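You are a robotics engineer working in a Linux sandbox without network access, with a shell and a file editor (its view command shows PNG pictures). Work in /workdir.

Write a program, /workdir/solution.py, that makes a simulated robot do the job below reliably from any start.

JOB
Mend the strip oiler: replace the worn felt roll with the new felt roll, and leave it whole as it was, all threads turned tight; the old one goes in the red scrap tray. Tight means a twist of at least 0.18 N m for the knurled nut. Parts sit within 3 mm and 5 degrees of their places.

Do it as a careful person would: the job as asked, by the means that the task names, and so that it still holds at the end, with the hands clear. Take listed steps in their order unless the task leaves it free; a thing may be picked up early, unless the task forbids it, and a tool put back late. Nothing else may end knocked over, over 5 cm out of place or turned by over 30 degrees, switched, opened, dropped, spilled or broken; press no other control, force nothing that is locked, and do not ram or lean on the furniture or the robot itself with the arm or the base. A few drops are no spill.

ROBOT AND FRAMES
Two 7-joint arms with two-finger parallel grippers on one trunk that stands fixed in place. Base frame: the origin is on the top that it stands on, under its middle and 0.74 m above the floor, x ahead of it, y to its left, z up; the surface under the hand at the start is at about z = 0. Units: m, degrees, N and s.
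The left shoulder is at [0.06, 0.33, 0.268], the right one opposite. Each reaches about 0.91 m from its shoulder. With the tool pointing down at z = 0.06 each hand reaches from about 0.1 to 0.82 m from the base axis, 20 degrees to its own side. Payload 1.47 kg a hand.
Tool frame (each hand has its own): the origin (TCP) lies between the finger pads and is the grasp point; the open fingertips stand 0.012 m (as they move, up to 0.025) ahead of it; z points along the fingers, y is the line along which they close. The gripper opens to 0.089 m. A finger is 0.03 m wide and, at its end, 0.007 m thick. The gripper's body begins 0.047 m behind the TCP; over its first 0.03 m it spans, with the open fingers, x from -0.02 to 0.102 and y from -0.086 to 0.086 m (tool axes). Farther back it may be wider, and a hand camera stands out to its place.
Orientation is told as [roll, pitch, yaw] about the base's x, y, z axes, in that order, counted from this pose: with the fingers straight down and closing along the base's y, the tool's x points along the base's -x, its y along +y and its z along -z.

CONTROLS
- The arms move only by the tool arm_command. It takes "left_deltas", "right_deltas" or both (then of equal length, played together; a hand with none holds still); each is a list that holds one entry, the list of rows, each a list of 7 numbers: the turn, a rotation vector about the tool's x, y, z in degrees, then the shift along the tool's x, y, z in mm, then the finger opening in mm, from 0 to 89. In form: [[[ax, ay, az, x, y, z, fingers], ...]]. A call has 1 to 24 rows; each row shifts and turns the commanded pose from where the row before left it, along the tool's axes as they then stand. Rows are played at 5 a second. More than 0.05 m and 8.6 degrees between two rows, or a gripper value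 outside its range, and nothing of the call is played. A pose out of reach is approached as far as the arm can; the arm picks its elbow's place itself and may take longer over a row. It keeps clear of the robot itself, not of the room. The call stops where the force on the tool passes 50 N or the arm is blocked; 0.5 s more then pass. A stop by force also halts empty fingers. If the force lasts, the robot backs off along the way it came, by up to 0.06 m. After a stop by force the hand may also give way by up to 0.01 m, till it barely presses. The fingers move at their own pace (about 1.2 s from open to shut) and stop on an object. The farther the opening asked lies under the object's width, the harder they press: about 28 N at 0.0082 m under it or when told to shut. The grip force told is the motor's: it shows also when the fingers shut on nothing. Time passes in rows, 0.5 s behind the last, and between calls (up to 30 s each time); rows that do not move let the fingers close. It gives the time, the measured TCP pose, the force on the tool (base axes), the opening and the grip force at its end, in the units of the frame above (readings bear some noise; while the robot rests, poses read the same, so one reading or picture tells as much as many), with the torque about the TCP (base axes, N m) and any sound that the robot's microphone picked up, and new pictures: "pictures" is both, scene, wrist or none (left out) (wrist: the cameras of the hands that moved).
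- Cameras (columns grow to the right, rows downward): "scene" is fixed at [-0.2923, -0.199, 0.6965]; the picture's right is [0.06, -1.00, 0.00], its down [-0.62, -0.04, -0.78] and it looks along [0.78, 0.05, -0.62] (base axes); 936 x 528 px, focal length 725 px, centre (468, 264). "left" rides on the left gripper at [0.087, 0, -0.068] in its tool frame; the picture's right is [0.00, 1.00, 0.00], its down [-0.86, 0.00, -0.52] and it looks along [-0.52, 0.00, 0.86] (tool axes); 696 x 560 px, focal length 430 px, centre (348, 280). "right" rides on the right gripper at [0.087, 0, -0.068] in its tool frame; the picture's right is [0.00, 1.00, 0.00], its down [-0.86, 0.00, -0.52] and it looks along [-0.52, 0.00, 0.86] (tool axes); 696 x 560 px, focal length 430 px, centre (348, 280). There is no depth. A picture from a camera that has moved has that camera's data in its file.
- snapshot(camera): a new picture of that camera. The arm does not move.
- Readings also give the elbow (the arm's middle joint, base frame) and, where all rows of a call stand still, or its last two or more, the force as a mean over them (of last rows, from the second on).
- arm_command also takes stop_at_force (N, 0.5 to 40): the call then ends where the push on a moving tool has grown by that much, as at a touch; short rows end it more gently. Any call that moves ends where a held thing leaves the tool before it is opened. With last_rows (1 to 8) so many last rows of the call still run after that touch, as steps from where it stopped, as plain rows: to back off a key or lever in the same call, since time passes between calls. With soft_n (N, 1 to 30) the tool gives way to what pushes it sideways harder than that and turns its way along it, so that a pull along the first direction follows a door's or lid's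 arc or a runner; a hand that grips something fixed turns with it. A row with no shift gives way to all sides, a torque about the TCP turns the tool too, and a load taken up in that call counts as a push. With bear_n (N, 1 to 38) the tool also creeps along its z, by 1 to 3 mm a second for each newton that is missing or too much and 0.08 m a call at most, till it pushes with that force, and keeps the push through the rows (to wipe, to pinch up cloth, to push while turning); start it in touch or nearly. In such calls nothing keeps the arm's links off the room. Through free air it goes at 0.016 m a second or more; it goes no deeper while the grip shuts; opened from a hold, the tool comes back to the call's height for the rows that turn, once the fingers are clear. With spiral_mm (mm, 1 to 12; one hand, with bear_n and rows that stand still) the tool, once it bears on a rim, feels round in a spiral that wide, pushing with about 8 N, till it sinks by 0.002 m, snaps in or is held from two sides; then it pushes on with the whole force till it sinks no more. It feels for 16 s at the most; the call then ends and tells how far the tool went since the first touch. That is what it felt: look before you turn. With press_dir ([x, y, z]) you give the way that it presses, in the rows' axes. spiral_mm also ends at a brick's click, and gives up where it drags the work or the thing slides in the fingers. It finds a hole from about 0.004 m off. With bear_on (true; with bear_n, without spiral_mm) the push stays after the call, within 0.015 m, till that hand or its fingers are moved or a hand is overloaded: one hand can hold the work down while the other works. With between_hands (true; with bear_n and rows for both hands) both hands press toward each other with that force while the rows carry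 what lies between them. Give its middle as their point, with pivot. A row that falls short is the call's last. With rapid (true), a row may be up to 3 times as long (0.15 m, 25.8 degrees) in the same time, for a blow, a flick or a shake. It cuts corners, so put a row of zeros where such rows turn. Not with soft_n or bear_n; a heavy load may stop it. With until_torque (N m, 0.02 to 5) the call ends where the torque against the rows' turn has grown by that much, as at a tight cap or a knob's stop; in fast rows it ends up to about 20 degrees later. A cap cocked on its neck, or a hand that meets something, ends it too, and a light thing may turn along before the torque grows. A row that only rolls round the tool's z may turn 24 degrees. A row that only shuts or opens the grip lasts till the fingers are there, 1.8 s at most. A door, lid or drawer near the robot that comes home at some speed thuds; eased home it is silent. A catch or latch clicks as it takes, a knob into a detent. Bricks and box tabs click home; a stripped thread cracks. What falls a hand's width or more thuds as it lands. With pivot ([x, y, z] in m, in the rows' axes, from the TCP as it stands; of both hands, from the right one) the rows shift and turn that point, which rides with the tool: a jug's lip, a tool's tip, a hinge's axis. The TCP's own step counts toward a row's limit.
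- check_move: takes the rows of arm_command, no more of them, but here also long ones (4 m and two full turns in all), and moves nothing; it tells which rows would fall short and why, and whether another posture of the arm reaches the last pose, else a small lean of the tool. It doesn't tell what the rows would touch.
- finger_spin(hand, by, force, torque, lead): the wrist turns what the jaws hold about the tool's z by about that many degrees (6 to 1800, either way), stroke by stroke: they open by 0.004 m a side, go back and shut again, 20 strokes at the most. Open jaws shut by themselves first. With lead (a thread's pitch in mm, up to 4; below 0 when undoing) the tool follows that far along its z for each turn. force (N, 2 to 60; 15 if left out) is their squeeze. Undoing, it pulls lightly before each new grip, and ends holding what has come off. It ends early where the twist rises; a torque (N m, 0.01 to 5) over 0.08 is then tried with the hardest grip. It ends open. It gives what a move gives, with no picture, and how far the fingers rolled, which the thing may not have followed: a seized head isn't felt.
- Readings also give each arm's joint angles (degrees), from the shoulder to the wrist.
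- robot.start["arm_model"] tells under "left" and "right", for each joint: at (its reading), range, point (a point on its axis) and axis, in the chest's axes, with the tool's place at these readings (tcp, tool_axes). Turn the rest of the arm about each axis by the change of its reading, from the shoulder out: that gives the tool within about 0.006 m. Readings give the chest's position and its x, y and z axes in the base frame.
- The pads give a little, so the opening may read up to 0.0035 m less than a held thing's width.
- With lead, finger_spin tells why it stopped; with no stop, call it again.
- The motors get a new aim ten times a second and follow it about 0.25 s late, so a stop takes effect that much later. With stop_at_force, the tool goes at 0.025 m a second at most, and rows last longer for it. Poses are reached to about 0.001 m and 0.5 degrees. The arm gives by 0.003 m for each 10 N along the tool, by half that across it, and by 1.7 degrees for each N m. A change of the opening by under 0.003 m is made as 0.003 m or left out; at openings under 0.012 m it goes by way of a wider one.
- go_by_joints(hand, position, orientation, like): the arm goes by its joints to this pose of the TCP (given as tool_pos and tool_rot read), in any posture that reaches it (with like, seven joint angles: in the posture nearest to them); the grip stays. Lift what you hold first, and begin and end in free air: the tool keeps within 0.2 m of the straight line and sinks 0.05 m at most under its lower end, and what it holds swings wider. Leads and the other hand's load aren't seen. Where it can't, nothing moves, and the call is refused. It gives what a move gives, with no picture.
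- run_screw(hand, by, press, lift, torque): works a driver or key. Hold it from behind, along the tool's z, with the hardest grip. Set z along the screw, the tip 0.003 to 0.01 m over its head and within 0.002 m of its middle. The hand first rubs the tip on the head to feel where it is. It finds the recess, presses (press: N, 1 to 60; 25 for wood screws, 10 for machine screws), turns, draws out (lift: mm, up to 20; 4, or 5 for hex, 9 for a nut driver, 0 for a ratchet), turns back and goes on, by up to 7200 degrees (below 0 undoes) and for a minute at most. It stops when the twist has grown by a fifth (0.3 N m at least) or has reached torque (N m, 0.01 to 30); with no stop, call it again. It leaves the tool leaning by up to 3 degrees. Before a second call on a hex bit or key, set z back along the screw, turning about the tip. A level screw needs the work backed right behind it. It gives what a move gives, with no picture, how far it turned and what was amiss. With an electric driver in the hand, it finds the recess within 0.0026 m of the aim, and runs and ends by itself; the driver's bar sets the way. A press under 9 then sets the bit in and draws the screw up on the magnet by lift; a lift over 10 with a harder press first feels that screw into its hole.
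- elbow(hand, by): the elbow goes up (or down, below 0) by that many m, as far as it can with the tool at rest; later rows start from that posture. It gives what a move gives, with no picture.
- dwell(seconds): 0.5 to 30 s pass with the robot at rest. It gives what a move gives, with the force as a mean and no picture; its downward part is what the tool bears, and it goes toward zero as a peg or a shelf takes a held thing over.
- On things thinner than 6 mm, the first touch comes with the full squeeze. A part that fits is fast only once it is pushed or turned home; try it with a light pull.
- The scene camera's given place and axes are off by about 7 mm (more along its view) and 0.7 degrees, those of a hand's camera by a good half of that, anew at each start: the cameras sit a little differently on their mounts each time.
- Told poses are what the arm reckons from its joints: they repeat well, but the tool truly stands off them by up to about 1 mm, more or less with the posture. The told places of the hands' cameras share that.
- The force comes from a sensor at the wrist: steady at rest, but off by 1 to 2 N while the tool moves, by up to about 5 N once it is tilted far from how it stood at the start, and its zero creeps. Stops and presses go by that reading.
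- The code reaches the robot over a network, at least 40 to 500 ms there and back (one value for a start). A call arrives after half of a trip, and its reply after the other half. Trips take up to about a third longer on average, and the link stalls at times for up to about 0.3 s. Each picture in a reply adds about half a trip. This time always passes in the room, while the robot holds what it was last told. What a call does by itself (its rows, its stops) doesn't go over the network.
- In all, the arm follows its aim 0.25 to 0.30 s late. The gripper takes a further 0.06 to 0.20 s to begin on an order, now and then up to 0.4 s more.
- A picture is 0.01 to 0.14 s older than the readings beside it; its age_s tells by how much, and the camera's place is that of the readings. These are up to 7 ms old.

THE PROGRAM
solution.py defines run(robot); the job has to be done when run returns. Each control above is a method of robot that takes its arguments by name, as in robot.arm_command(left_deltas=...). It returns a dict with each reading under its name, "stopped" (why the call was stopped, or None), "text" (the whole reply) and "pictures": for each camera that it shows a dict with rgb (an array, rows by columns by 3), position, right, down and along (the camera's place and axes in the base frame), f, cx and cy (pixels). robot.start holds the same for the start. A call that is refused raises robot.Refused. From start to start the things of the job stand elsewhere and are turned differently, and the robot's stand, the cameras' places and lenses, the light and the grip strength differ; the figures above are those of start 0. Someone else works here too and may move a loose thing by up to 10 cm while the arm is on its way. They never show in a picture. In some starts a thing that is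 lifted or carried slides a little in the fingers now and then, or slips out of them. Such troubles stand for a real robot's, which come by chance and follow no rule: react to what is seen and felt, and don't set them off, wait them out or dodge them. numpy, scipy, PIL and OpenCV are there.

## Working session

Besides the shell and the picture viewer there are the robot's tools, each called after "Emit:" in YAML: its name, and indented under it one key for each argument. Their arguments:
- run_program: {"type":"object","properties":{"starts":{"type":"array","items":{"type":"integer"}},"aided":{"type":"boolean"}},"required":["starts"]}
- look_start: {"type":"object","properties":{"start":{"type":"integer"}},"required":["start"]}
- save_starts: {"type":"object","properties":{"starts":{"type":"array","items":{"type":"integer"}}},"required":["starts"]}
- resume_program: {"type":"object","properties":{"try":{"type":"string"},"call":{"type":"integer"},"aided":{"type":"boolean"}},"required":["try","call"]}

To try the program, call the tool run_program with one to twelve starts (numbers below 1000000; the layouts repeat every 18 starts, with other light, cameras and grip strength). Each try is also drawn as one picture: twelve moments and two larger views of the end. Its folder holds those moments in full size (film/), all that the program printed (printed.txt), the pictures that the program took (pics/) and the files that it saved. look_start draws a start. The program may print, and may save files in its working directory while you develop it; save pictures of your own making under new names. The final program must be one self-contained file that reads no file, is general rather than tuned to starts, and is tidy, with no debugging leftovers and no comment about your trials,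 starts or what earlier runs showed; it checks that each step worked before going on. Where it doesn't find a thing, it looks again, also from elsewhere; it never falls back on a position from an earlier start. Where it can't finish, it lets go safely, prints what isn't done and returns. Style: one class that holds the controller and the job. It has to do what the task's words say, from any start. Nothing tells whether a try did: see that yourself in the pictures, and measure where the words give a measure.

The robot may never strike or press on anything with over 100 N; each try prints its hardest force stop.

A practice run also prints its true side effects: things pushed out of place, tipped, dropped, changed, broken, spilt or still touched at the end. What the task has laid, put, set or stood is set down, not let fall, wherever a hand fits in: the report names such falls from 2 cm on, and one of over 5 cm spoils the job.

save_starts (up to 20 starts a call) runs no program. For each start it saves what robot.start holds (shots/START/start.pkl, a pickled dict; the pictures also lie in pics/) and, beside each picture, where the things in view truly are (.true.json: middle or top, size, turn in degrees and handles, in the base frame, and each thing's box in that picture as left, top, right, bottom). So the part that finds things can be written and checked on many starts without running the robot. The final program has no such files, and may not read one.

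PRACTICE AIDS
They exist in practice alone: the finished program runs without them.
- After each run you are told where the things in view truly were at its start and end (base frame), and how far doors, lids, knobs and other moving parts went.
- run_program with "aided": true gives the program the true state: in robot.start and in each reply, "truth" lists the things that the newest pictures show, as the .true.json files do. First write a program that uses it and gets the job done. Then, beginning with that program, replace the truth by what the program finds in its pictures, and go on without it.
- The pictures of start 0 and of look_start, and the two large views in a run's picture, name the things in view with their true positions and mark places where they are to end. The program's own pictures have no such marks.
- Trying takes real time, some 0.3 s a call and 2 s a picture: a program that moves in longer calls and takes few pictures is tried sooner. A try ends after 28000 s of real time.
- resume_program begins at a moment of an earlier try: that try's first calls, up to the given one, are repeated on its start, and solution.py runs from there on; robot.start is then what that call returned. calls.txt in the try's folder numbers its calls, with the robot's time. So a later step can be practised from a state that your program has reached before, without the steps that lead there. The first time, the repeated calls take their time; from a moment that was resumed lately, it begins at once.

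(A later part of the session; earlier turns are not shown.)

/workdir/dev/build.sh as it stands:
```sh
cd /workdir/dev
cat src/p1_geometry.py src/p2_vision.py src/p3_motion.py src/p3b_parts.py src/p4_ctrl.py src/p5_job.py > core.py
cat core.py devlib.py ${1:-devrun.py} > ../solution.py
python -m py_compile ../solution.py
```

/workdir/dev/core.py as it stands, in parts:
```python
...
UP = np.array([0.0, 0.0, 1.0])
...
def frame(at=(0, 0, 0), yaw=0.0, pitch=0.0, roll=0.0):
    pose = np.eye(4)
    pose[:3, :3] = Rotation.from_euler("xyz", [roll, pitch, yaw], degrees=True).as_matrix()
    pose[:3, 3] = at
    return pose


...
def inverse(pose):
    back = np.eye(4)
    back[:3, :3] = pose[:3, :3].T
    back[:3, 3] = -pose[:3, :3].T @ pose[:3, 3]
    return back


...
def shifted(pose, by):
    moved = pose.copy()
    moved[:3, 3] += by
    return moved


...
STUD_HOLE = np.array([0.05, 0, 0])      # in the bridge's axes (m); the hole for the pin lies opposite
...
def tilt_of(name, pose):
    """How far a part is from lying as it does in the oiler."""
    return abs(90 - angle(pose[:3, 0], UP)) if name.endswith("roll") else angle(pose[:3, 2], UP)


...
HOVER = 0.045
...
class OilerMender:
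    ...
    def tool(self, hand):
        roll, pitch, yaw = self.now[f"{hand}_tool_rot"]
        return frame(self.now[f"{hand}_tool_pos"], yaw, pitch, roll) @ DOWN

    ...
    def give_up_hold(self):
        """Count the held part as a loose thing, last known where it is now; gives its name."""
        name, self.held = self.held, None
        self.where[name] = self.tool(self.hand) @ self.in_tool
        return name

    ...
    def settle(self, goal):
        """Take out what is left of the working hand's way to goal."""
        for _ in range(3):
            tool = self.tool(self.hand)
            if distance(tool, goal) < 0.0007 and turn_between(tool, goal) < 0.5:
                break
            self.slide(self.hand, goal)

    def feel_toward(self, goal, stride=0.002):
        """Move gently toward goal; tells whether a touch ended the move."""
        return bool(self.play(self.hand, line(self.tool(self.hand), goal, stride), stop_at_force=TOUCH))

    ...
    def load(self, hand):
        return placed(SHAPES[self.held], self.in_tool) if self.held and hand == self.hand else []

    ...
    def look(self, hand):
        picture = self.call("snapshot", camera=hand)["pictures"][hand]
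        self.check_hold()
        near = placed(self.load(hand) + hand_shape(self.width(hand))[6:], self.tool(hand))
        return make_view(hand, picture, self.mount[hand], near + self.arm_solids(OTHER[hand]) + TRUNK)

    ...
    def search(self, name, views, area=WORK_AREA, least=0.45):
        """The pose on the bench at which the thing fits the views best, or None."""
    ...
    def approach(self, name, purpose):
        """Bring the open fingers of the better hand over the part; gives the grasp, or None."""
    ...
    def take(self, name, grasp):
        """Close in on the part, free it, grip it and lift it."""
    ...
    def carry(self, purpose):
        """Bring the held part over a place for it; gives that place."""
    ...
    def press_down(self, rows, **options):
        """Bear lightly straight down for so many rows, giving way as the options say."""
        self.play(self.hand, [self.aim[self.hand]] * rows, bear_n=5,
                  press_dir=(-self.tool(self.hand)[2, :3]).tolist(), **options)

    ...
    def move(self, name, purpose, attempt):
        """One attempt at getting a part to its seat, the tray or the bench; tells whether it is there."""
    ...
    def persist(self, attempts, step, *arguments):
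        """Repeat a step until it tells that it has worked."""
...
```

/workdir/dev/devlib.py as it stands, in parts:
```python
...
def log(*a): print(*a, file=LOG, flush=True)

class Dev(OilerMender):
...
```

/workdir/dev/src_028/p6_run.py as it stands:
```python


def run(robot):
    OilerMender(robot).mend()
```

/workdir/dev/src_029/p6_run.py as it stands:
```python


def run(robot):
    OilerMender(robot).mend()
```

```bash
cd /workdir; f=runs/035_start113/log.txt; awk '/move bridge/{p=1} p' $f | grep -E "LOCATED|!!|HELD|SLID|HEIGHT|stop_at_force|bear_n|>> move|>> put|TRUTH|>> lift|PLAN" | sed -E 's/ q \[[^]]*\]//; s/\{.stops so.*//; s/stopped in row ([0-9]+) \(right hand\): the force on the tool/STOP\1/; s/changed by.*//; s/arm_co r //; s/ t[0-9.]+ / /; s/^ *//; s/.stop_at_force.: //; s/.press_dir.: \[[^]]*\]//; s/ M \[[^]]*\]//; s/np.float64//g' | cut -c1-130 | head -48; python3 - <<'E'
import pickle,glob
for f in sorted(glob.glob('/workdir/runs/033_start113/view*.pkl'))[10:60]+sorted(glob.glob('/workdir/runs/035_start113/view*.pkl'))[8:18]:
    d=pickle.load(open(f,'rb')); t=d['truth'].get('oiler bridge'); 
    if t: print(f[-7:-4],t['yaw'],t['tilt'],end=' | ')
E
```

```text
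>> move bridge seat 0
LOCATED bridge err [ 0.2 -0.8  0. ] tilt 0 0
PLAN right [((0.97), (0.13)), ((0.97), (0.13))] 0.7 s
.86 n15 {4.0} [0.3051, -0.3321, 0.0409] [0.0, 0.1, -129.4] F [0.3, -0.2, 0.0] w 0.0377 0.1  
>> lift
.88 n8 {15} [0.3049, -0.3319, 0.0856] [0.0, -0.2, -129.3] F [0.2, -0.3, -2.0] w 0.0283 27.6  
HELD bridge true-model in tool [-0.2  0.1 -0.2] tilt 0 model tilt 0.0
>> put seat
HELD bridge true-model in tool [ 0.3  0.2 -0.6] tilt 0 model tilt 0.1
.95 n24 {4.0} [0.3515, -0.1752, 0.1308] [-0.1, -0.3, -40.6] F [0.2, -0.4, -1.9] w 0.0283 27.8 STOP24 
HEIGHT bridge seat True 0.0
.97 n9 {15} [0.3514, -0.1755, 0.1765] [0.0, -0.3, -40.6] F [-0.3, -0.5, -0.1] w 0.0377 0.0  
>> move nut seat 0
LOCATED nut err [0.4 0.1 0. ] tilt 0 0
PLAN right [((1.3), (0.0)), ((1.22), (0.08))] 0.2 s
.120 n15 {4.0} [0.5942, -0.3827, 0.0289] [0.1, 0.0, 179.0] F [-0.1, -0.5, 0.3] w 0.0377 0.1  
>> lift
.124 n8 {15} [0.5929, -0.3836, 0.0735] [-0.2, 0.1, 178.8] F [-0.2, -0.2, -0.4] w 0.0259 27.7  
HELD nut true-model in tool [ 0.2  0.5 -0.5] tilt 0 model tilt 0.1
>> put seat
!! the nut slipped out of the fingers
>> move nut seat 1
LOCATED nut err [ 0.9 -0.1  0. ] tilt 0 0
PLAN right [((0.24), (0.71)), ((0.21), (0.83))] 4.7 s
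PLAN left [((-0.23), (0.62)), ((-0.35), (0.74))] 6.5 s
.149 n16 {4.0} [0.4178, -0.2315, 0.0433] [0.2, -10.1, 142.6] F [-0.5, 0.3, 0.5] w 0.0377 0.0  
>> lift
.151 n8 {15} [0.4179, -0.2316, 0.0886] [0.2, -10.1, 142.5] F [-0.4, 0.3, -0.3] w 0.0257 27.9  
HELD nut true-model in tool [-0.7  0.2  0.2] tilt 0 model tilt 0.0
>> put seat
HELD nut true-model in tool [-1.1 -0.6  0.5] tilt 0 model tilt 0.1
.160 n24 {4.0} [0.3867, -0.2053, 0.1461] [0.2, -10.0, -41.1] F [0.6, 0.2, 0.3] w 0.0257 27.8 STOP19 
.161 n20 {'bear_n': 5, , 'soft_n': 2} [0.3863, -0.2052, 0.1456] [0.4, -10.0, -41.1] F [-0.8, 0.7, 6.2] w 0.0257 27.7  
.162 n3 {'bear_n': 5, , 'spiral_mm': 4} [0.3855, -0.2046, 0.1407] [0.2, -10.7, -41.1] F [0.7, -0.6, 1.0] w 0.0257 28.2 stopped in 
HEIGHT nut seat True 1.5
TRUTH knurled nut [0.389, -0.208, 0.111] -172.0 0
TRUTH knurled nut [0.389, -0.208, 0.108] -32.0 0
.175 n9 {15} [0.3882, -0.2072, 0.1734] [0.1, -0.4, 172.9] F [0.6, 0.0, 0.2] w 0.0377 0.0  
LOCATED nut err [ 0.4 -1.4 -0. ] tilt 0 0
011 -104.0 98 | 012 -104.0 98 | 013 -104.0 98 | 014 -104.0 98 | 015 -104.0 98 | 016 -104.0 98 | 017 -104.0 98 | 018 -104.0 98 | 019 -104.0 98 | 020 -104.0 98 | 021 -104.0 98 | 022 -104.0 98 | 023 -104.0 98 | 024 -104.0 98 | 025 -104.0 98 | 026 -104.0 98 | 027 -104.0 98 | 028 -104.0 98 | 029 -104.0 98 | 030 -175.0 27 | 031 -173.0 0 | 032 -173.0 0 | 033 -173.0 0 | 034 -173.0 0 | 035 -173.0 0 | 036 -173.0 0 | 037 -173.0 0 | 038 -173.0 0 | 039 -173.0 0 | 040 -173.0 0 | 041 -173.0 0 | 042 -173.0 0 | 043 -173.0 0 | 044 -173.0 0 | 045 -173.0 0 | 046 -173.0 0 | 047 -173.0 0 | 048 -173.0 0 | 049 -173.0 0 | 050 -41.0 1 | 051 -44.0 8 | 052 -44.0 8 | 053 -44.0 8 | 054 -34.0 8 | 055 -34.0 8 | 056 -34.0 8 | 057 -34.0 8 | 058 148.0 0 | 059 140.0 0 | 060 140.0 0 | 009 51.0 0 | 010 51.0 0 | 011 51.0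 0 | 012 51.0 0 | 013 51.0 0 | 014 51.0 0 | 015 51.0 0 | 016 51.0 0 | 017 51.0 0 | 018 51.0 0 | 
```

```bash
cd /workdir/dev; cat > e11.py <<'E'

def run(robot):
    m = Dev(robot)
    m.persist(2, m.find_things); m.persist(16, m.move, 'nut', 'bench')
    for k, yaw in enumerate((-9, 7, -4, 10)):
        log('!! CYCLE', k, yaw)
        def once(attempt):
            if attempt: return m.move('bridge', 'seat', attempt)
            m.take('bridge', m.approach('bridge', 'seat'))
            place = m.carry('seat') @ frame(STUD_HOLE, yaw) @ frame(-STUD_HOLE)
            goal = place @ inverse(m.in_tool)
            m.settle(shifted(goal, HOVER * UP)); m.feel_toward(goal, 0.0022)
            for rows, o in [(20, dict(soft_n=2)), (3, dict(spiral_mm=4))] * 3 + [(20, dict(soft_n=2))]: m.press_down(rows, **o)
            m.look(m.hand); t = m.raw['oiler bridge']; log('!! COCKED', t['centre'][2], t['tilt'], round(tilt_of('bridge', m.tool(m.hand) @ m.in_tool)))
            if k % 2: m.give_up_hold()
            return False
        if not m.persist(12, once): print('FAILED', k); break
    m.persist(4, m.clear_away)
E
sh build.sh e11.py; cat > cyc.py <<'E'
import glob,re,ast,sys
for f in sorted(glob.glob(f'/workdir/runs/{sys.argv[1]}*/log.txt')):
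    print('==',f); on=False; o=''
    for l in open(f):
        if 'CYCLE' in l: print(o); o=l.strip()[9:]+': '
        elif l.startswith('!!'): o+=' <'+l.strip()[3:38]+'> '
        elif 'LOCATED' in l: o+='loc'+l.split('tilt')[1].rstrip()+' '
        elif l.startswith('>> lower seat'): on=True
        elif l.startswith('>> lift'): on='lift'
        elif l.startswith('>> see') or l.startswith('>> move'): on=False
        elif 'HEIGHT' in l and on: on=False; o+='='+l.split()[-1]+' '
        elif on:
            m=re.search(r'n(\d+) (\{.*?\}) (\[[^\]]*\]) (\[[^\]]*\])',l)
            if m:
                k='S' if 'spiral' in m[2] else 'p' if 'soft' in m[2] else 'd' if '4.0' in m[2] else 'L'
                st='!' if 'stopped' in l and k=='L' else ''
                p=ast.literal_eval(m[3]); r=ast.literal_eval(m[4]); o+=f'{k}{st}{p[2]*1e3-130:.0f}/{(r[0]**2+r[1]**2)**.5:.0f} '
    print(o)
E
```

```text
(no output)
```

Emit:
run_program:
  starts: [23,2,7]
  aided: true

```text
start 23: the program ran to its end; ended at 983 s after 276 calls; force stops 0; side effects: none; picture: runs/036_start23/film.png
truly, at the start (base frame, m): new felt roll middle [0.235, 0.011, 0.018], turned -98.0 degrees; oiler bridge middle [0.351, -0.175, 0.114], turned -41.0 degrees; knurled nut middle [0.389, -0.207, 0.108], turned -41.0 degrees; worn felt roll middle [0.351, -0.175, 0.069], turned -41.0 degrees; scrap top [0.392, -0.408, 0.004], turned -53.0 degrees; leaflet middle [0.491, 0.011, 0.133], turned -42.0 degrees; red scrap tray middle [0.392, -0.408, 0.015], turned -53.0 degrees
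truly, at the end (base frame, m): new felt roll middle [0.235, 0.011, 0.018], turned -98.0 degrees; oiler bridge middle [0.342, -0.188, 0.114], turned -23.0 degrees; knurled nut middle [0.491, -0.295, 0.008], turned 139.0 degrees; worn felt roll middle [0.351, -0.175, 0.069], turned -41.0 degrees; scrap top [0.392, -0.408, 0.004], turned -53.0 degrees; red scrap tray middle [0.392, -0.408, 0.015], turned -53.0 degrees
Trouble: neither hand can get at the bridge.
Trouble: neither hand can get at the bridge.
Trouble: neither hand can get at the bridge.
Trouble: neither hand can get at the bridge.
Trouble: neither hand can get at the bridge.
Trouble: neither hand can get at the bridge.
Trouble: neither hand can get at the bridge.
Trouble: neither hand can get at the bridge.
Trouble: neither hand can get at the bridge.
Trouble: neither hand can get at the bridge.
Trouble: neither hand can get at the bridge.
FAILED 1

start 2: the program ran to its end; ended at 967 s after 268 calls; force stops 0; side effects: none; picture: runs/036_start2/film.png
truly, at the start (base frame, m): new felt roll middle [0.494, 0.131, 0.018], turned -116.0 degrees; oiler bridge middle [0.52, 0.051, 0.114], turned -168.0 degrees; knurled nut middle [0.471, 0.041, 0.108], turned -168.0 degrees; worn felt roll middle [0.52, 0.051, 0.069], turned -168.0 degrees; scrap top [0.297, 0.009, 0.004], turned -173.0 degrees; leaflet middle [0.621, -0.143, 0.133], turned -168.0 degrees; red scrap tray middle [0.297, 0.009, 0.015], turned -173.0 degrees
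truly, at the end (base frame, m): new felt roll middle [0.494, 0.131, 0.018], turned -116.0 degrees; oiler bridge middle [0.515, 0.063, 0.114], turned -154.0 degrees; knurled nut middle [0.601, 0.211, 0.008], turned -175.0 degrees; worn felt roll middle [0.52, 0.051, 0.069], turned -168.0 degrees; scrap top [0.297, 0.009, 0.004], turned -173.0 degrees
Trouble: neither hand can get at the bridge.
Trouble: neither hand can get at the bridge.
Trouble: neither hand can get at the bridge.
Trouble: neither hand can get at the bridge.
Trouble: neither hand can get at the bridge.
Trouble: neither hand can get at the bridge.
Trouble: neither hand can get at the bridge.
Trouble: neither hand can get at the bridge.
Trouble: neither hand can get at the bridge.
Trouble: neither hand can get at the bridge.
Trouble: neither hand can get at the bridge.
FAILED 1

start 7: the program ran to its end; ended at 1155 s after 274 calls; force stops 0; side effects: none; picture: runs/036_start7/film.png
truly, at the start (base frame, m): new felt roll middle [0.338, -0.008, 0.018], turned 23.0 degrees; oiler bridge middle [0.393, -0.134, 0.114], turned -33.0 degrees; knurled nut middle [0.435, -0.161, 0.108], turned -33.0 degrees; worn felt roll middle [0.393, -0.134, 0.069], turned -33.0 degrees; scrap top [0.581, -0.327, 0.004], turned -14.0 degrees; leaflet middle [0.542, 0.061, 0.133], turned -33.0 degrees; red scrap tray middle [0.581, -0.327, 0.015], turned -14.0 degrees; roll rest middle [0.198, -0.032, 0.017], turned -33.0 degrees
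truly, at the end (base frame, m): new felt roll middle [0.338, -0.008, 0.018], turned 23.0 degrees; oiler bridge middle [0.386, -0.149, 0.114], turned -15.0 degrees; knurled nut middle [0.353, -0.274, 0.008], turned -64.0 degrees; worn felt roll middle [0.393, -0.134, 0.069], turned -33.0 degrees; scrap top [0.581, -0.327, 0.004], turned -14.0 degrees
Trouble: neither hand can get at the bridge.
Trouble: neither hand can get at the bridge.
Trouble: neither hand can get at the bridge.
Trouble: neither hand can get at the bridge.
Trouble: neither hand can get at the bridge.
Trouble: neither hand can get at the bridge.
Trouble: neither hand can get at the bridge.
Trouble: neither hand can get at the bridge.
Trouble: neither hand can get at the bridge.
Trouble: neither hand can get at the bridge.
Trouble: neither hand can get at the bridge.
FAILED 1
```

```bash
cd /workdir/dev; python3 cyc.py 036
```

```text
== /workdir/runs/036_start2/log.txt
L56/0 
0 -9: L46/0  <COCKED 0.114 1 6> L7/1 L50/1 d3/6 p1/6 =1.1 
1 7: L46/0  <COCKED 0.118 4 3> loc 0 0  <neither hand can get at the bridge> loc 0 0  <neither hand can get at the bridge> loc 0 0  <neither hand can get at the bridge> loc 0 0  <neither hand can get at the bridge> loc 0 0  <neither hand can get at the bridge> loc 0 0  <neither hand can get at the bridge> loc 0 0  <neither hand can get at the bridge> loc 0 0  <neither hand can get at the bridge> loc 0 0  <neither hand can get at the bridge> loc 0 0  <neither hand can get at the bridge> loc 0 0  <neither hand can get at the bridge> 
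== /workdir/runs/036_start23/log.txt
L56/1 
0 -9: L46/0  <COCKED 0.115 1 5> L6/1 L50/1 d1/5 =1.0 
1 7: L46/0  <COCKED 0.114 1 1> loc 0 0  <neither hand can get at the bridge> loc 0 0  <neither hand can get at the bridge> loc 0 0  <neither hand can get at the bridge> loc 0 0  <neither hand can get at the bridge> loc 0 0  <neither hand can get at the bridge> loc 0 0  <neither hand can get at the bridge> loc 0 0  <neither hand can get at the bridge> loc 0 0  <neither hand can get at the bridge> loc 0 0  <neither hand can get at the bridge> loc 0 0  <neither hand can get at the bridge> loc 0 0  <neither hand can get at the bridge> 
== /workdir/runs/036_start7/log.txt
L58/0 
0 -9: L46/0  <COCKED 0.126 7 4> L55/4 d0/2 =1.7 
1 7: L45/0  <COCKED 0.114 1 2> loc 0 0  <neither hand can get at the bridge> loc 0 0  <neither hand can get at the bridge> loc 0 0  <neither hand can get at the bridge> loc 0 0  <neither hand can get at the bridge> loc 0 0  <neither hand can get at the bridge> loc 0 0  <neither hand can get at the bridge> loc 0 0  <neither hand can get at the bridge> loc 0 0  <neither hand can get at the bridge> loc 0 0  <neither hand can get at the bridge> loc 0 0  <neither hand can get at the bridge> loc 0 0  <neither hand can get at the bridge> 
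```

```bash
cd /workdir/dev; ls; wc -l src/*; cat build.sh final.sh
```

```text
base.py
build.sh
cal0.npy
col.pkl
collect.py
core.py
cyc.py
devlib.py
devrun.py
drops.py
e1.py
e10.py
e11.py
e2.py
e3.py
e4.py
e5.py
e6.py
e7.py
e8.py
e9.py
ed.py
exp.py
final.sh
final_029.py
ih0.pkl
ih1.pkl
mont.py
mont2.py
o1.old
o1.txt
o2.old
o2.txt
off.py
q.pkl
slips.py
src
src_021
src_023
src_024
src_025
src_027
src_028
src_029
st.py
sum.sh
t1.py
t10.py
t11.py
t12.py
t13.py
t14.py
t15.py
t16.py
t17.py
t18.py
t19.py
t2.py
t20.py
t21.py
t22.py
t23.py
t24.py
t25.py
t26.py
t27.py
t28.py
t3.py
t30.py
t31.py
t32.py
t33.py
t34.py
t4.py
t5.py
t6.py
t7.py
t8.py
t9.py
tile.py
util.py
v1.py
v2.py
  319 src/p1_geometry.py
  285 src/p2_vision.py
   71 src/p3_motion.py
  135 src/p3b_parts.py
  468 src/p4_ctrl.py
  373 src/p5_job.py
    4 src/p6_run.py
 1655 total
cd /workdir/dev
cat src/p1_geometry.py src/p2_vision.py src/p3_motion.py src/p3b_parts.py src/p4_ctrl.py src/p5_job.py > core.py
cat core.py devlib.py ${1:-devrun.py} > ../solution.py
python -m py_compile ../solution.py
cd /workdir/dev; sh build.sh; cat core.py src/p6_run.py > ../solution.py; python -m py_compile ../solution.py; wc -l ../solution.py; md5sum ../solution.py
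```

```bash
cd /workdir/dev; cat src/p3b_parts.py
```

```text
# ---------------------------------------------------------------------------------------------
# How things lie and how parts are gripped
# ---------------------------------------------------------------------------------------------

@lru_cache(maxsize=None)
def surface_of(name):
    return skin(SHAPES[name], 0.004)[0]


def on_bench(name, pose):
    """The pose raised or lowered until the thing touches the bench."""
    return shifted(pose, -apply(pose, surface_of(name))[:, 2].min() * UP)


def tilt_of(name, pose):
    """How far a part is from lying as it does in the oiler."""
    return abs(90 - angle(pose[:3, 0], UP)) if name.endswith("roll") else angle(pose[:3, 2], UP)


# A way to lie on the bench: the pose, and the level cuts (paint, height) that show it.
Lie = namedtuple("Lie", "pose cuts")
LIES = {
    "leaflet": [Lie(frame(), [("paper", z) for z in (0.002, 0.03, 0.1, 0.2)])],
    "whole oiler": [Lie(frame(), [("warm", 0.098), ("warm", 0.125), ("green", 0.01)])],
    "tray": [Lie(frame(), [("red", 0.003), ("red", 0.02)])],
    "rest": [Lie(frame(), [("brown", 0.004)])],
    "new roll": [Lie(on_bench("new roll", frame()), [("white", 0.022)])],
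    "worn roll": [Lie(on_bench("worn roll", frame()), [("dark", 0.022)])],
    "bridge": [Lie(on_bench("bridge", frame()), [("warm", 0.008), ("warm", 0.03)]),
               Lie(on_bench("bridge", frame(roll=99)), [("warm", 0.015), ("warm", 0.025)])],
    "nut": [Lie(on_bench("nut", frame(roll=roll)), [("warm", z)])
            for roll, z in ((0, 0.012), (180, 0.007), (90, 0.013))],
}

# Each part is gripped on a cylinder. In mm: the width between the fingers, the opening that lets go,
# the places along the cylinder's axis, how far the fingertips reach past such a place, how far aside
# of it the fingers' middle lies, and the openings to come at it with; the first of each is preferred.
Grip = namedtuple("Grip", "axis width release places depths asides openings")
ROLL_GRIP = Grip(0, 36, 44, (0, 8, -8, 14, -14), (10, 6), (0,), (52, 44))
GRIPS = {"nut": Grip(2, 26, 38, (2,), (6, 3, 0), (0, 9, -9), (38, 31)),
         "bridge": Grip(2, 28, 38, (25, 32), (14, 7), (0,), (46, 38)),
         "new roll": ROLL_GRIP, "worn roll": ROLL_GRIP}
# A lying part with no room at its sides is gripped from end to end.
ROLL_END_GRIP = Grip(0, 63, 72, (0, 4, -4), (-6.5,), (0, 8, -8), (78,))
END_GRIPS = {"bridge": Grip(2, 48, 58, (19,), (10, 4), (0, 8, -8), (60,)),
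             "new roll": ROLL_END_GRIP, "worn roll": ROLL_END_GRIP}
Grasp = namedtuple("Grasp", "cost tool opening width")
LIE_COSTS = (0, 3, 12)      # of leaving a part upright, on its side and upside down


def grip_of(name, in_tool):
    """The grip that holds a part at this pose in the tool."""
    return END_GRIPS[name] if abs(in_tool[1, GRIPS[name].axis]) > 0.7 else GRIPS[name]


def grasps(name, pose):
    """Ways to take the part as it lies, cheapest first."""
    grip = GRIPS[name]
    axis = pose[:3, grip.axis]
    if abs(axis[2]) > 0.7:
        upward, stiffness = axis * np.sign(axis[2]), 30
        closings = [(0.3 * abs(np.sin(np.radians(spin))), turned(pose, axis, spin)[:3, 1], grip)
                    for spin in range(0, 360, 15)]
    else:
        upward, stiffness = UP, 80
        level = unit(np.cross(UP, axis))
        closings = [(abs(lean) / 100, apply(turned(frame(), axis, lean), side * level), grip)
                    for side in (-1, 1) for lean in (0, 8, -8, 16, -16, 25, -25)]
        closings += [(0.7, side * axis, END_GRIPS[name]) for side in (-1, 1) if name in END_GRIPS]
    found = []
    for (cost, closing, grip), pitch in product(closings, (0, 10, -10, 20, -20, 32, -32, 45, -45)):
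        along = unit(np.cross(closing, np.cross(closing, upward)))
        tool = np.eye(4)
        tool[:3, :3] = np.column_stack([np.cross(closing, along), closing, along])
        tool = turned(tool, closing, pitch)
        for place, depth, aside, opening in product(grip.places, grip.depths, grip.asides, grip.openings):
            at = pose[:3, 3] + (place * axis + tool[:3, :3] @ [aside, 0, depth - fingertip(grip.width)]) * MM
            strain = (abs(pitch) / stiffness + abs(place - grip.places[0]) / 70 + abs(aside) / 25
                      + (grip.depths[0] - depth) / 25 + (grip.openings[0] - opening) / 60)
            found.append(Grasp(cost + strain, shifted(tool, at), opening, grip.width))
    return sorted(found, key=lambda grasp: grasp.cost)


def squared_up(name, in_tool):
    """A part's pose in the tool, centred by the fingers and, if it is round, spun to hang straight."""
    squared, axis = in_tool.copy(), in_tool[:3, GRIPS[name].axis]
    if grip_of(name, in_tool) is GRIPS[name]:
        squared[1, 3] = 0
    if name == "nut":
        across = unit(np.cross(axis, np.cross(DOWN[:3, 1], axis)))
        squared[:3, :3] = np.column_stack([np.cross(across, axis), across, axis])
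    elif name.endswith("roll"):
        axis = axis if axis[0] < 0 else -axis
        across = unit(np.cross(DOWN[:3, 2], axis))
        squared[:3, :3] = np.column_stack([axis, across, np.cross(axis, across)])
    return squared


def ways_to_set_down(name, in_tool):
    """(cost, pose) for the lies in which a part held like this can be set on the bench, cheapest first.

    It is then upright, on its side or upside down, or near enough to settle so.
    """
    grip, found = grip_of(name, in_tool), []
    hinge = in_tool[1, :3] if grip is GRIPS[name] else (1, 0, 0)
    for tilt in (0, 10, -10, 20, -20, 28, -28, 100, -100, 110, -110, 180, 165, -165):
        pose = on_bench(name, turned(frame(), hinge, tilt))
        tool = pose @ inverse(in_tool)
        quarters = round(abs(tilt) / 90)
        off_the_bench = apply(tool, hand_points(grip.width)[0])[:, 2].min() > 1.5 * MM
        if off_the_bench and not (quarters and name.endswith("roll")):
            strain = abs(abs(tilt) - 90 * quarters) / 60 + (angle(tool[:3, 2], -UP) / 55) ** 3
            found.append((LIE_COSTS[quarters] + strain, pose))
    return sorted(found, key=lambda pair: pair[0])


def look_alikes(name, pose):
    """The pose and, for the nut, the one upside down that has nearly the same outline."""
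    return [pose, pose @ frame((0, 0, 0.005), roll=180)] if name == "nut" else [pose]


def same_way_round(name, pose, last):
    """The bridge looks the same from both ends: of its two poses, the one nearer to the last."""
    return min([pose, pose @ frame(yaw=180)] if name == "bridge" else [pose],
               key=lambda variant: turn_between(variant, last))


def best_first(pairs):
    return sorted(pairs, key=lambda pair: -pair[0])


def backed(tool, length):
    return tool @ frame((0, 0, -length))
```

```bash
cd /workdir/dev; cat src/p5_job.py
```

```text
    # ---- planning how to take and put -------------------------------------------------------

    def sites_for(self, hand, name, purpose):
        """Poses at which the part may be let go (on the bench: under it), the preferred ones first."""
        if purpose == "seat":
            seat = shifted(self.seat_of(name), (name == "nut") * THREAD * UP)
            yaws = {"bridge": (0,), "nut": range(0, 360, 45)}.get(name, (0, 180))
            return [seat @ frame(yaw=yaw) for yaw in yaws]
        if purpose == "tray":
            return [self.where["tray"] @ frame((0, 0, 0.022), yaw) for yaw in range(0, 360, 30)]
        return [frame(spot, yaw_of(self.where["oiler"]) + yaw) for spot in self.parking_spots(hand, name)
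                for yaw in (0, 180, 90, 270, 45, 135, 225, 315)]

    def parking_spots(self, hand, name):
        """Spots of bare bench near the oiler, away from everything else and easy for the hand."""
        oiler = self.where["oiler"]
        cells = grid([(centre - 0.36, centre + 0.36) for centre in oiler[:2, 3]], 0.02)
        masks = [uncovered(view, self.things(but=["new roll"])) for view in self.wide_views]
        bare = paint_at(self.wide_views, masks, "bench", cells).mean(0).filled(0).astype(np.float32)
        solids = self.things(but=[name]) + self.spoilt_spots + TRUNK
        room = np.minimum(*(gap_to(solids, cells + z * UP) for z in (0.01, 0.08)))
        room -= np.hypot(*SHAPES[name][0].half[:2])
        usable = (cv2.blur(bare, (5, 5)) > 0.6) & (room > 0.03)
        spots, room = cells[usable], room[usable]
        ease = np.array([ease_at(hand, spot + 0.03 * UP) for spot in spots])
        apart = np.linalg.norm((spots - SHOULDERS[OTHER[hand]])[:, :2], axis=1)
        cost = (np.linalg.norm(spots - oiler[:3, 3], axis=1) - 2 * np.minimum(room, 0.075) - 0.3 * ease
                - 2 * np.minimum(apart, 0.36))
        chosen = []
        for spot in spots[np.argsort(cost)]:
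            if len(chosen) < 6 and all(np.linalg.norm(spot - other) > 0.035 for other in chosen):
                chosen.append(spot)
        return chosen

    def lane_merit(self, hand, tool, opening, solids, load=()):
        """How well the hand fits at this pose and on its ways in and out: up to 1.3, or None."""
        lengths = np.linspace(0, HOVER, 4)[1:]
        back = [backed(tool, length) for length in lengths]
        up = [shifted(tool, length * UP) for length in lengths]
        ease, gap = min(ease_of(hand, pose) for pose in (tool, back[-1], up[-1])), 0.008
        for poses, carried in (([tool], ()), (back, ()), (up, load)):
            if min(ease, gap) > 0:
                gap = self.clearance(hand, poses, opening, solids, carried, enough=gap)
        return gap / 0.008 + 0.3 * ease if min(ease, gap) > 0 else None

    def putting_poses(self, hand, name, in_tool, purpose, sites, best_only=False):
        """(merit, place) for the places at which the hand can put a part held like this, best first."""
        solids, opening, found = self.things(but=[name]), grip_of(name, in_tool).release, []
        lies = ways_to_set_down(name, in_tool) if purpose == "bench" else [(0.0, np.eye(4))]
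        for (cost, lie), (rank, site) in product(lies, enumerate(sites)):
            if best_only and found and found[0][0] > 1 - cost:
                break
            merit = self.lane_merit(hand, site @ lie @ inverse(in_tool), opening, solids)
            if merit is not None:
                found = best_first([*found, (merit - cost - 0.001 * rank, site @ lie)])
        return found

    def taking_poses(self, hand, name, purpose):
        """(merit, grasp) for the best ways to take the part that also let the hand put it."""
        pose, solids, found = self.where[name], self.things(but=[name]), []
        sites = self.sites_for(hand, name, purpose)[:16]
        # On its way up the part may brush what it lies against, and its seat guides it.
        core = [solid._replace(half=np.maximum(solid.half - 2 * MM, 0.5 * MM)) for solid in SHAPES[name]
                if not self.at_seat(name, pose)]
        unavoidable, puts_by_hold = LIE_COSTS[tilt_of(name, pose) > 135], {}
        for grasp in grasps(name, pose):
            to_beat = found[4][0] if len(found) > 4 else -np.inf
            if 1.2 - grasp.cost < to_beat:
                break
            if any(distance(grasp.tool, tool) < 0.005 and turn_between(grasp.tool, tool) < 6
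                   for tool in self.failed_grasps):
                continue
            in_tool = squared_up(name, inverse(grasp.tool) @ pose)
            hold = tuple(in_tool.round(4).flat)
            if puts_by_hold.get(hold) == []:
                continue
            merit = self.lane_merit(hand, grasp.tool, grasp.opening, solids, placed(core, in_tool))
            if (merit is None or merit - grasp.cost < to_beat
                    or self.clearance(hand, [grasp.tool], grasp.width, solids) <= 0
                    or gap_to(placed(SHAPES[name], in_tool), hand_points(grasp.opening)[0]).min() < MM):
                continue
            if hold not in puts_by_hold:
                puts_by_hold[hold] = self.putting_poses(hand, name, in_tool, purpose, sites, best_only=True)
            if puts_by_hold[hold]:
                cost = grasp.cost + max(0.0, 1 - unavoidable - puts_by_hold[hold][0][0])
                found = best_first([*found, (merit - cost, grasp)])
        return found

    # ---- taking -----------------------------------------------------------------------------

    def approach(self, name, purpose):
        """Bring the open fingers of the better hand over the part; gives the grasp, or None."""
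        @lru_cache(maxsize=None)
        def plan(hand):
            return self.taking_poses(hand, name, purpose)

        def merit(hand):
            return plan(hand)[0][0] if plan(hand) else -np.inf

        hands = [self.hand, OTHER[self.hand]]
        if merit(hands[0]) < 0.5 and merit(hands[1]) > merit(hands[0]) + 0.25:
            hands.reverse()
        for hand in filter(plan, hands):
            if hand != self.hand:
                self.work_with(hand)
                if name not in self.seated:
                    self.locate(name)
                    self.work_with(hand)    # the looking may have passed to the other hand
                plan.cache_clear()
            for _, grasp in plan(hand):
                if self.opening[hand] != grasp.opening:
                    self.fingers(hand, grasp.opening)
                onward = [grasp.tool, shifted(grasp.tool, HOVER * UP)]
                if self.travel(hand, backed(grasp.tool, HOVER), onward):
                    return grasp
        return None

    def take(self, name, grasp):
        """Close in on the part, free it, grip it and lift it."""
        hand, at_seat = self.hand, self.at_seat(name, self.where[name])
        confirmed = self.doubted is not None and distance(self.doubted, self.where[name]) < 0.002
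        self.doubted = None
        if not (at_seat or confirmed or self.is_there(name, 0.003)):
            self.doubted = self.where[name]
            raise RuntimeError(f"the {name} seems to have moved")
        self.failed_grasps.append(grasp.tool)       # until the fingers have shut on the part
        self.settle(backed(grasp.tool, HOVER))
        if not self.feel_toward(grasp.tool, 0.003):
            self.settle(grasp.tool)
        elif distance(self.tool(hand), grasp.tool) > 0.004:
            raise RuntimeError(f"the fingers met something on their way to the {name}")
        self.seated.discard(name)
        if at_seat and name == "nut":
            self.unscrew()
        self.fingers(hand, 0)
        if abs(self.width(hand) - grasp.width + 1) > 4:
            raise RuntimeError(f"the fingers missed the {name}")
        self.failed_grasps.pop()
        self.held, self.in_tool = name, squared_up(name, inverse(self.tool(hand)) @ self.where.pop(name))
        self.lift()
        self.see_in_hand()

    def lift(self):
        """Raise the held part gently; one that sticks is let go rather than torn out."""
        self.level_bridge()
        goal = shifted(self.tool(self.hand), HOVER * UP)
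        for pull in (15, 25):
            self.play(self.hand, line(self.tool(self.hand), goal, 0.006), stop_at_force=pull)
            if distance(self.tool(self.hand), goal) < 0.015:
                return
        raise RuntimeError(f"the {self.give_up_hold()} is stuck")

    def level_bridge(self, in_line=False):
        """Raise the lower end of a held bridge that is cocked on the stud, where it would jam.

        With in_line it is also turned about the stud into line with its seat.
        """
        if self.held != "bridge":
            return
        tool, seat = self.tool(self.hand), self.seat_of("bridge")
        pose = same_way_round("bridge", tool @ self.in_tool, seat)
        hole, far_hole = apply(pose, [STUD_HOLE, -STUD_HOLE])
        pivot = (*hole[:2], max(hole[2], far_hole[2]) + MM)
        level = frame(pivot, yaw_of(seat if in_line else pose)) @ frame(-STUD_HOLE)
        on_stud = self.at_seat("bridge", frame(hole - seat[:3, :3] @ STUD_HOLE))
        if on_stud and 1 < turn_between(pose, level) < 14:
            self.play(self.hand, line(tool, level @ inverse(pose) @ tool, 0.001), stop_at_force=15)

    def see_in_hand(self):
        """Correct the held part's pose in the tool if the camera shows that it has slid."""
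        if self.held == "worn roll":
            return
        tool, view, shape = self.tool(self.hand), self.look(self.hand), SHAPES[self.held]
        view, pose = view._replace(robot=view.robot[len(shape):]), tool @ self.in_tool
        best = Fit(pose, 0.45 if self.held == "new roll" else 0.66, 0)
        for tipping, slip in product((0, 1), (0, 0.006, 0.012, 0.018)):
            result = fit(shape, shifted(pose, -slip * UP), [view], self.things(),
                         (0.005, 0.001, 0.005, tipping, 5 * tipping, 2), (20, 10, 5, 3), tool[:3, :3])
            if result.count > 20 and result.support > best.support + 0.1 * (best.count > 0):
                best = result
        # Parts slide downward; a small shift any other way is within the picture's error.
        sunk = pose[2, 3] - best.pose[2, 3]
        if sunk > 0.0012 or distance(best.pose, pose) > 0.003 or turn_between(best.pose, pose) > 1.2:
            self.in_tool = squared_up(self.held, inverse(tool) @ best.pose)

    # ---- putting ----------------------------------------------------------------------------

    def carry(self, purpose):
        """Bring the held part over a place for it; gives that place."""
        hand, name = self.hand, self.held
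        sites = self.sites_for(hand, name, purpose)
        for _, place in self.putting_poses(hand, name, self.in_tool, purpose, sites):
            goal = place @ inverse(self.in_tool)
            if self.travel(hand, shifted(goal, HOVER * UP), [goal, backed(goal, HOVER)]):
                return place
        raise RuntimeError(f"the {hand} hand finds no way to put the {name} down")

    def press_down(self, rows, **options):
        """Bear lightly straight down for so many rows, giving way as the options say."""
        self.play(self.hand, [self.aim[self.hand]] * rows, bear_n=5,
                  press_dir=(-self.tool(self.hand)[2, :3]).tolist(), **options)

    def lower(self, place, purpose):
        """Set the held part down by touch; tells whether it came to rest as low as it should."""
        goal = place @ inverse(self.in_tool)

        def height():
            return self.tool(self.hand)[2, 3] - goal[2, 3]

        self.settle(shifted(goal, HOVER * UP))
        if not self.feel_toward(shifted(goal, -0.01 * UP), 0.0022):
            return False
        if purpose != "seat":
            return height() < (0.024 if self.held == "worn roll" else 0.008)
        tolerance = {"new roll": 0.005, "bridge": 0.0028, "nut": 0.004}[self.held]
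        for rows, option in [(20, {"soft_n": 2}), *[(3, {"spiral_mm": 4}), (20, {"soft_n": 2})] * 3]:
            if height() < tolerance:
                break
            self.level_bridge(in_line=True)
            self.press_down(rows, **option)
        return -0.003 < height() < tolerance

    def put(self, purpose):
        """Carry the held part to its place, set it down, let it go and see that it stays."""
        hand, name = self.hand, self.held
        place = self.carry(purpose)
        if purpose == "tray" and not self.is_there("tray", 0.008):
            self.locate("tray")
            place = self.carry(purpose)
        self.see_in_hand()
        if not self.lower(place, purpose):
            if purpose == "bench":
                self.spoilt_spots += placed([rod("trim", 15, (0, 30))], frame(place[:3, 3] * [1, 1, 0]))
            raise RuntimeError(f"the {name} did not come to rest in its place")
        self.held, self.where[name] = None, place
        self.fingers(hand, grip_of(name, self.in_tool).release)
        on_stud = name == "nut" and purpose == "seat"
        if on_stud:
            self.screw_on()
        self.draw_back()
        if on_stud or not self.is_there(name, 0.003):
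            self.locate(name)
        if purpose == "tray" and not self.is_there("tray", 0.008):
            self.locate("tray")
            self.locate(name)

    def draw_back(self):
        """Take the working hand off the work: up with a part in it, else open and straight back."""
        hand, tool = self.hand, self.tool(self.hand)
        if not self.held and self.opening[hand] == 0:
            self.fingers(hand, min(max(self.width(hand) + 10, 38), WIDE_OPEN))
        if tool[2, 3] < 0.17 and self.held:
            self.lift()
        elif tool[2, 3] < 0.17:
            self.play(hand, line(tool, backed(tool, HOVER), 0.005), stop_at_force=15)

    # ---- the nut ----------------------------------------------------------------------------

    def spin_nut(self, way, torque):
        """Square the open fingers round the nut and turn it on (1) or off (-1); gives why that stopped."""
        hand, seat = self.hand, self.seat_of("nut")
        rise = self.where["nut"][2, 3] - seat[2, 3]
        self.settle(hanging(apply(seat, ROUND_NUT[:3, 3] + rise * UP), heading_and_lean(self.tool(hand))[0]))
        reply = self.use("finger_spin", hand, by=way * 1800, lead=way * PITCH, force=30, torque=torque)
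        rise -= reply.get("fingers rolled", 0) / 360 * PITCH * MM
        self.where["nut"] = shifted(seat, np.clip(rise, 0, THREAD) * UP)
        if self.width(hand) < GRIPS["nut"].width - 6:
            self.fingers(hand, self.opening[hand])
            raise RuntimeError("the fingers lost the nut")
        return reply["stopped"] or ""

    def unscrew(self):
        self.nut_twist = 0.0
        for _ in range(8):
            if "come off" in self.spin_nut(-1, torque=0.8):
                self.where["nut"] = self.tool(self.hand) @ inverse(ROUND_NUT)
                return
        raise RuntimeError("the nut does not come off")

    def screw_on(self):
        for _ in range(8):
            if self.spin_nut(1, torque=1.6 * TIGHT):
                self.nut_twist = self.twist_borne()
                if self.nut_twist > SURELY_TIGHT:
                    return
        raise RuntimeError("the nut does not get tight")

    def twist_borne(self):
        """Turn the nut on in small steps with the hardest grip; gives the most twist that it bears."""
        hand = self.hand
        zero, most = self.now[f"{hand}_moment"][2], 0.0
        self.fingers(hand, 0)
        for _ in range(8):
            self.play(hand, [self.aim[hand] @ frame(yaw=1.2)])
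            most = max(most, self.now[f"{hand}_moment"][2] - zero)
            if most > 1.4 * TIGHT:
                break
        self.fingers(hand, GRIPS["nut"].release)
        return most

    # ---- the job ----------------------------------------------------------------------------

    def is_done(self, name, purpose):
        """Whether the part, as last seen, lies where it should; one that sits in its seat is noted."""
        pose = self.where[name]
        if (distance(pose, self.seat_of(name)) < 0.0028 and tilt_of(name, pose) < 4.5
                and (name != "nut" or self.nut_twist > SURELY_TIGHT)):
            self.seated.add(name)
            self.reckon_from(self.where["oiler"])
        if purpose == "seat" or name in self.seated:
            return purpose == "seat" and name in self.seated
        if purpose == "tray":
            return bool(np.all(np.abs((inverse(self.where["tray"]) @ pose)[:3, 3]) < (0.06, 0.04, 0.029)))
        return tilt_of(name, pose) < 10 and self.room_round(name, pose) > 0.02

    def move(self, name, purpose, attempt):
        """One attempt at getting a part to its seat, the tray or the bench; tells whether it is there."""
        if not attempt:
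            self.failed_grasps = []
        if self.held:
            self.put(purpose if attempt % 2 else "bench")
            return self.is_done(name, purpose)
        if name not in self.seated:
            self.locate(name)
            if self.is_done(name, purpose):
                return True
        # A part that cannot go straight to its place is first set down where it is easier to take.
        for goal in dict.fromkeys([purpose if tilt_of(name, self.where[name]) < 40 else "bench", "bench"]):
            grasp = self.approach(name, goal)
            if grasp:
                self.take(name, grasp)
                self.put(goal)
                return self.is_done(name, purpose)
        raise RuntimeError(f"neither hand can get at the {name}")

    def persist(self, attempts, step, *arguments):
        """Repeat a step until it tells that it has worked."""
        for attempt in range(attempts):
            try:
                if attempt and self.hand:
                    self.draw_back()
                    if attempt % 5 == 0 and not self.held:
                        self.stand_aside(self.hand)     # to come back in a fresh posture
                if step(*arguments, attempt):
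                    return True
            except (RuntimeError, ValueError, cv2.error) as trouble:
                print(f"Trouble: {trouble}.")
        return False

    def clear_away(self, attempt):
        """Set down whatever is still held and take the working hand out of the way."""
        if self.held and attempt < 2:
            self.put("bench")
        elif self.held:
            tool = self.tool(self.hand)
            self.feel_toward(shifted(tool, -tool[2, 3] * UP))
            self.give_up_hold()
        if self.hand:
            self.draw_back()
            self.stand_aside(self.hand)
        return True

    def mend(self):
        left = list(STEPS)
        if self.persist(2, self.find_things):
            while left and self.persist(16, self.move, left[0].part, left[0].purpose):
                left.pop(0)
        self.persist(4, self.clear_away)
        if left:
            print(f"Not done: {'; '.join(step.words for step in left)}.")
        else:
            print(f"The oiler is mended; its nut bears {self.nut_twist:.2f} N m.")
```

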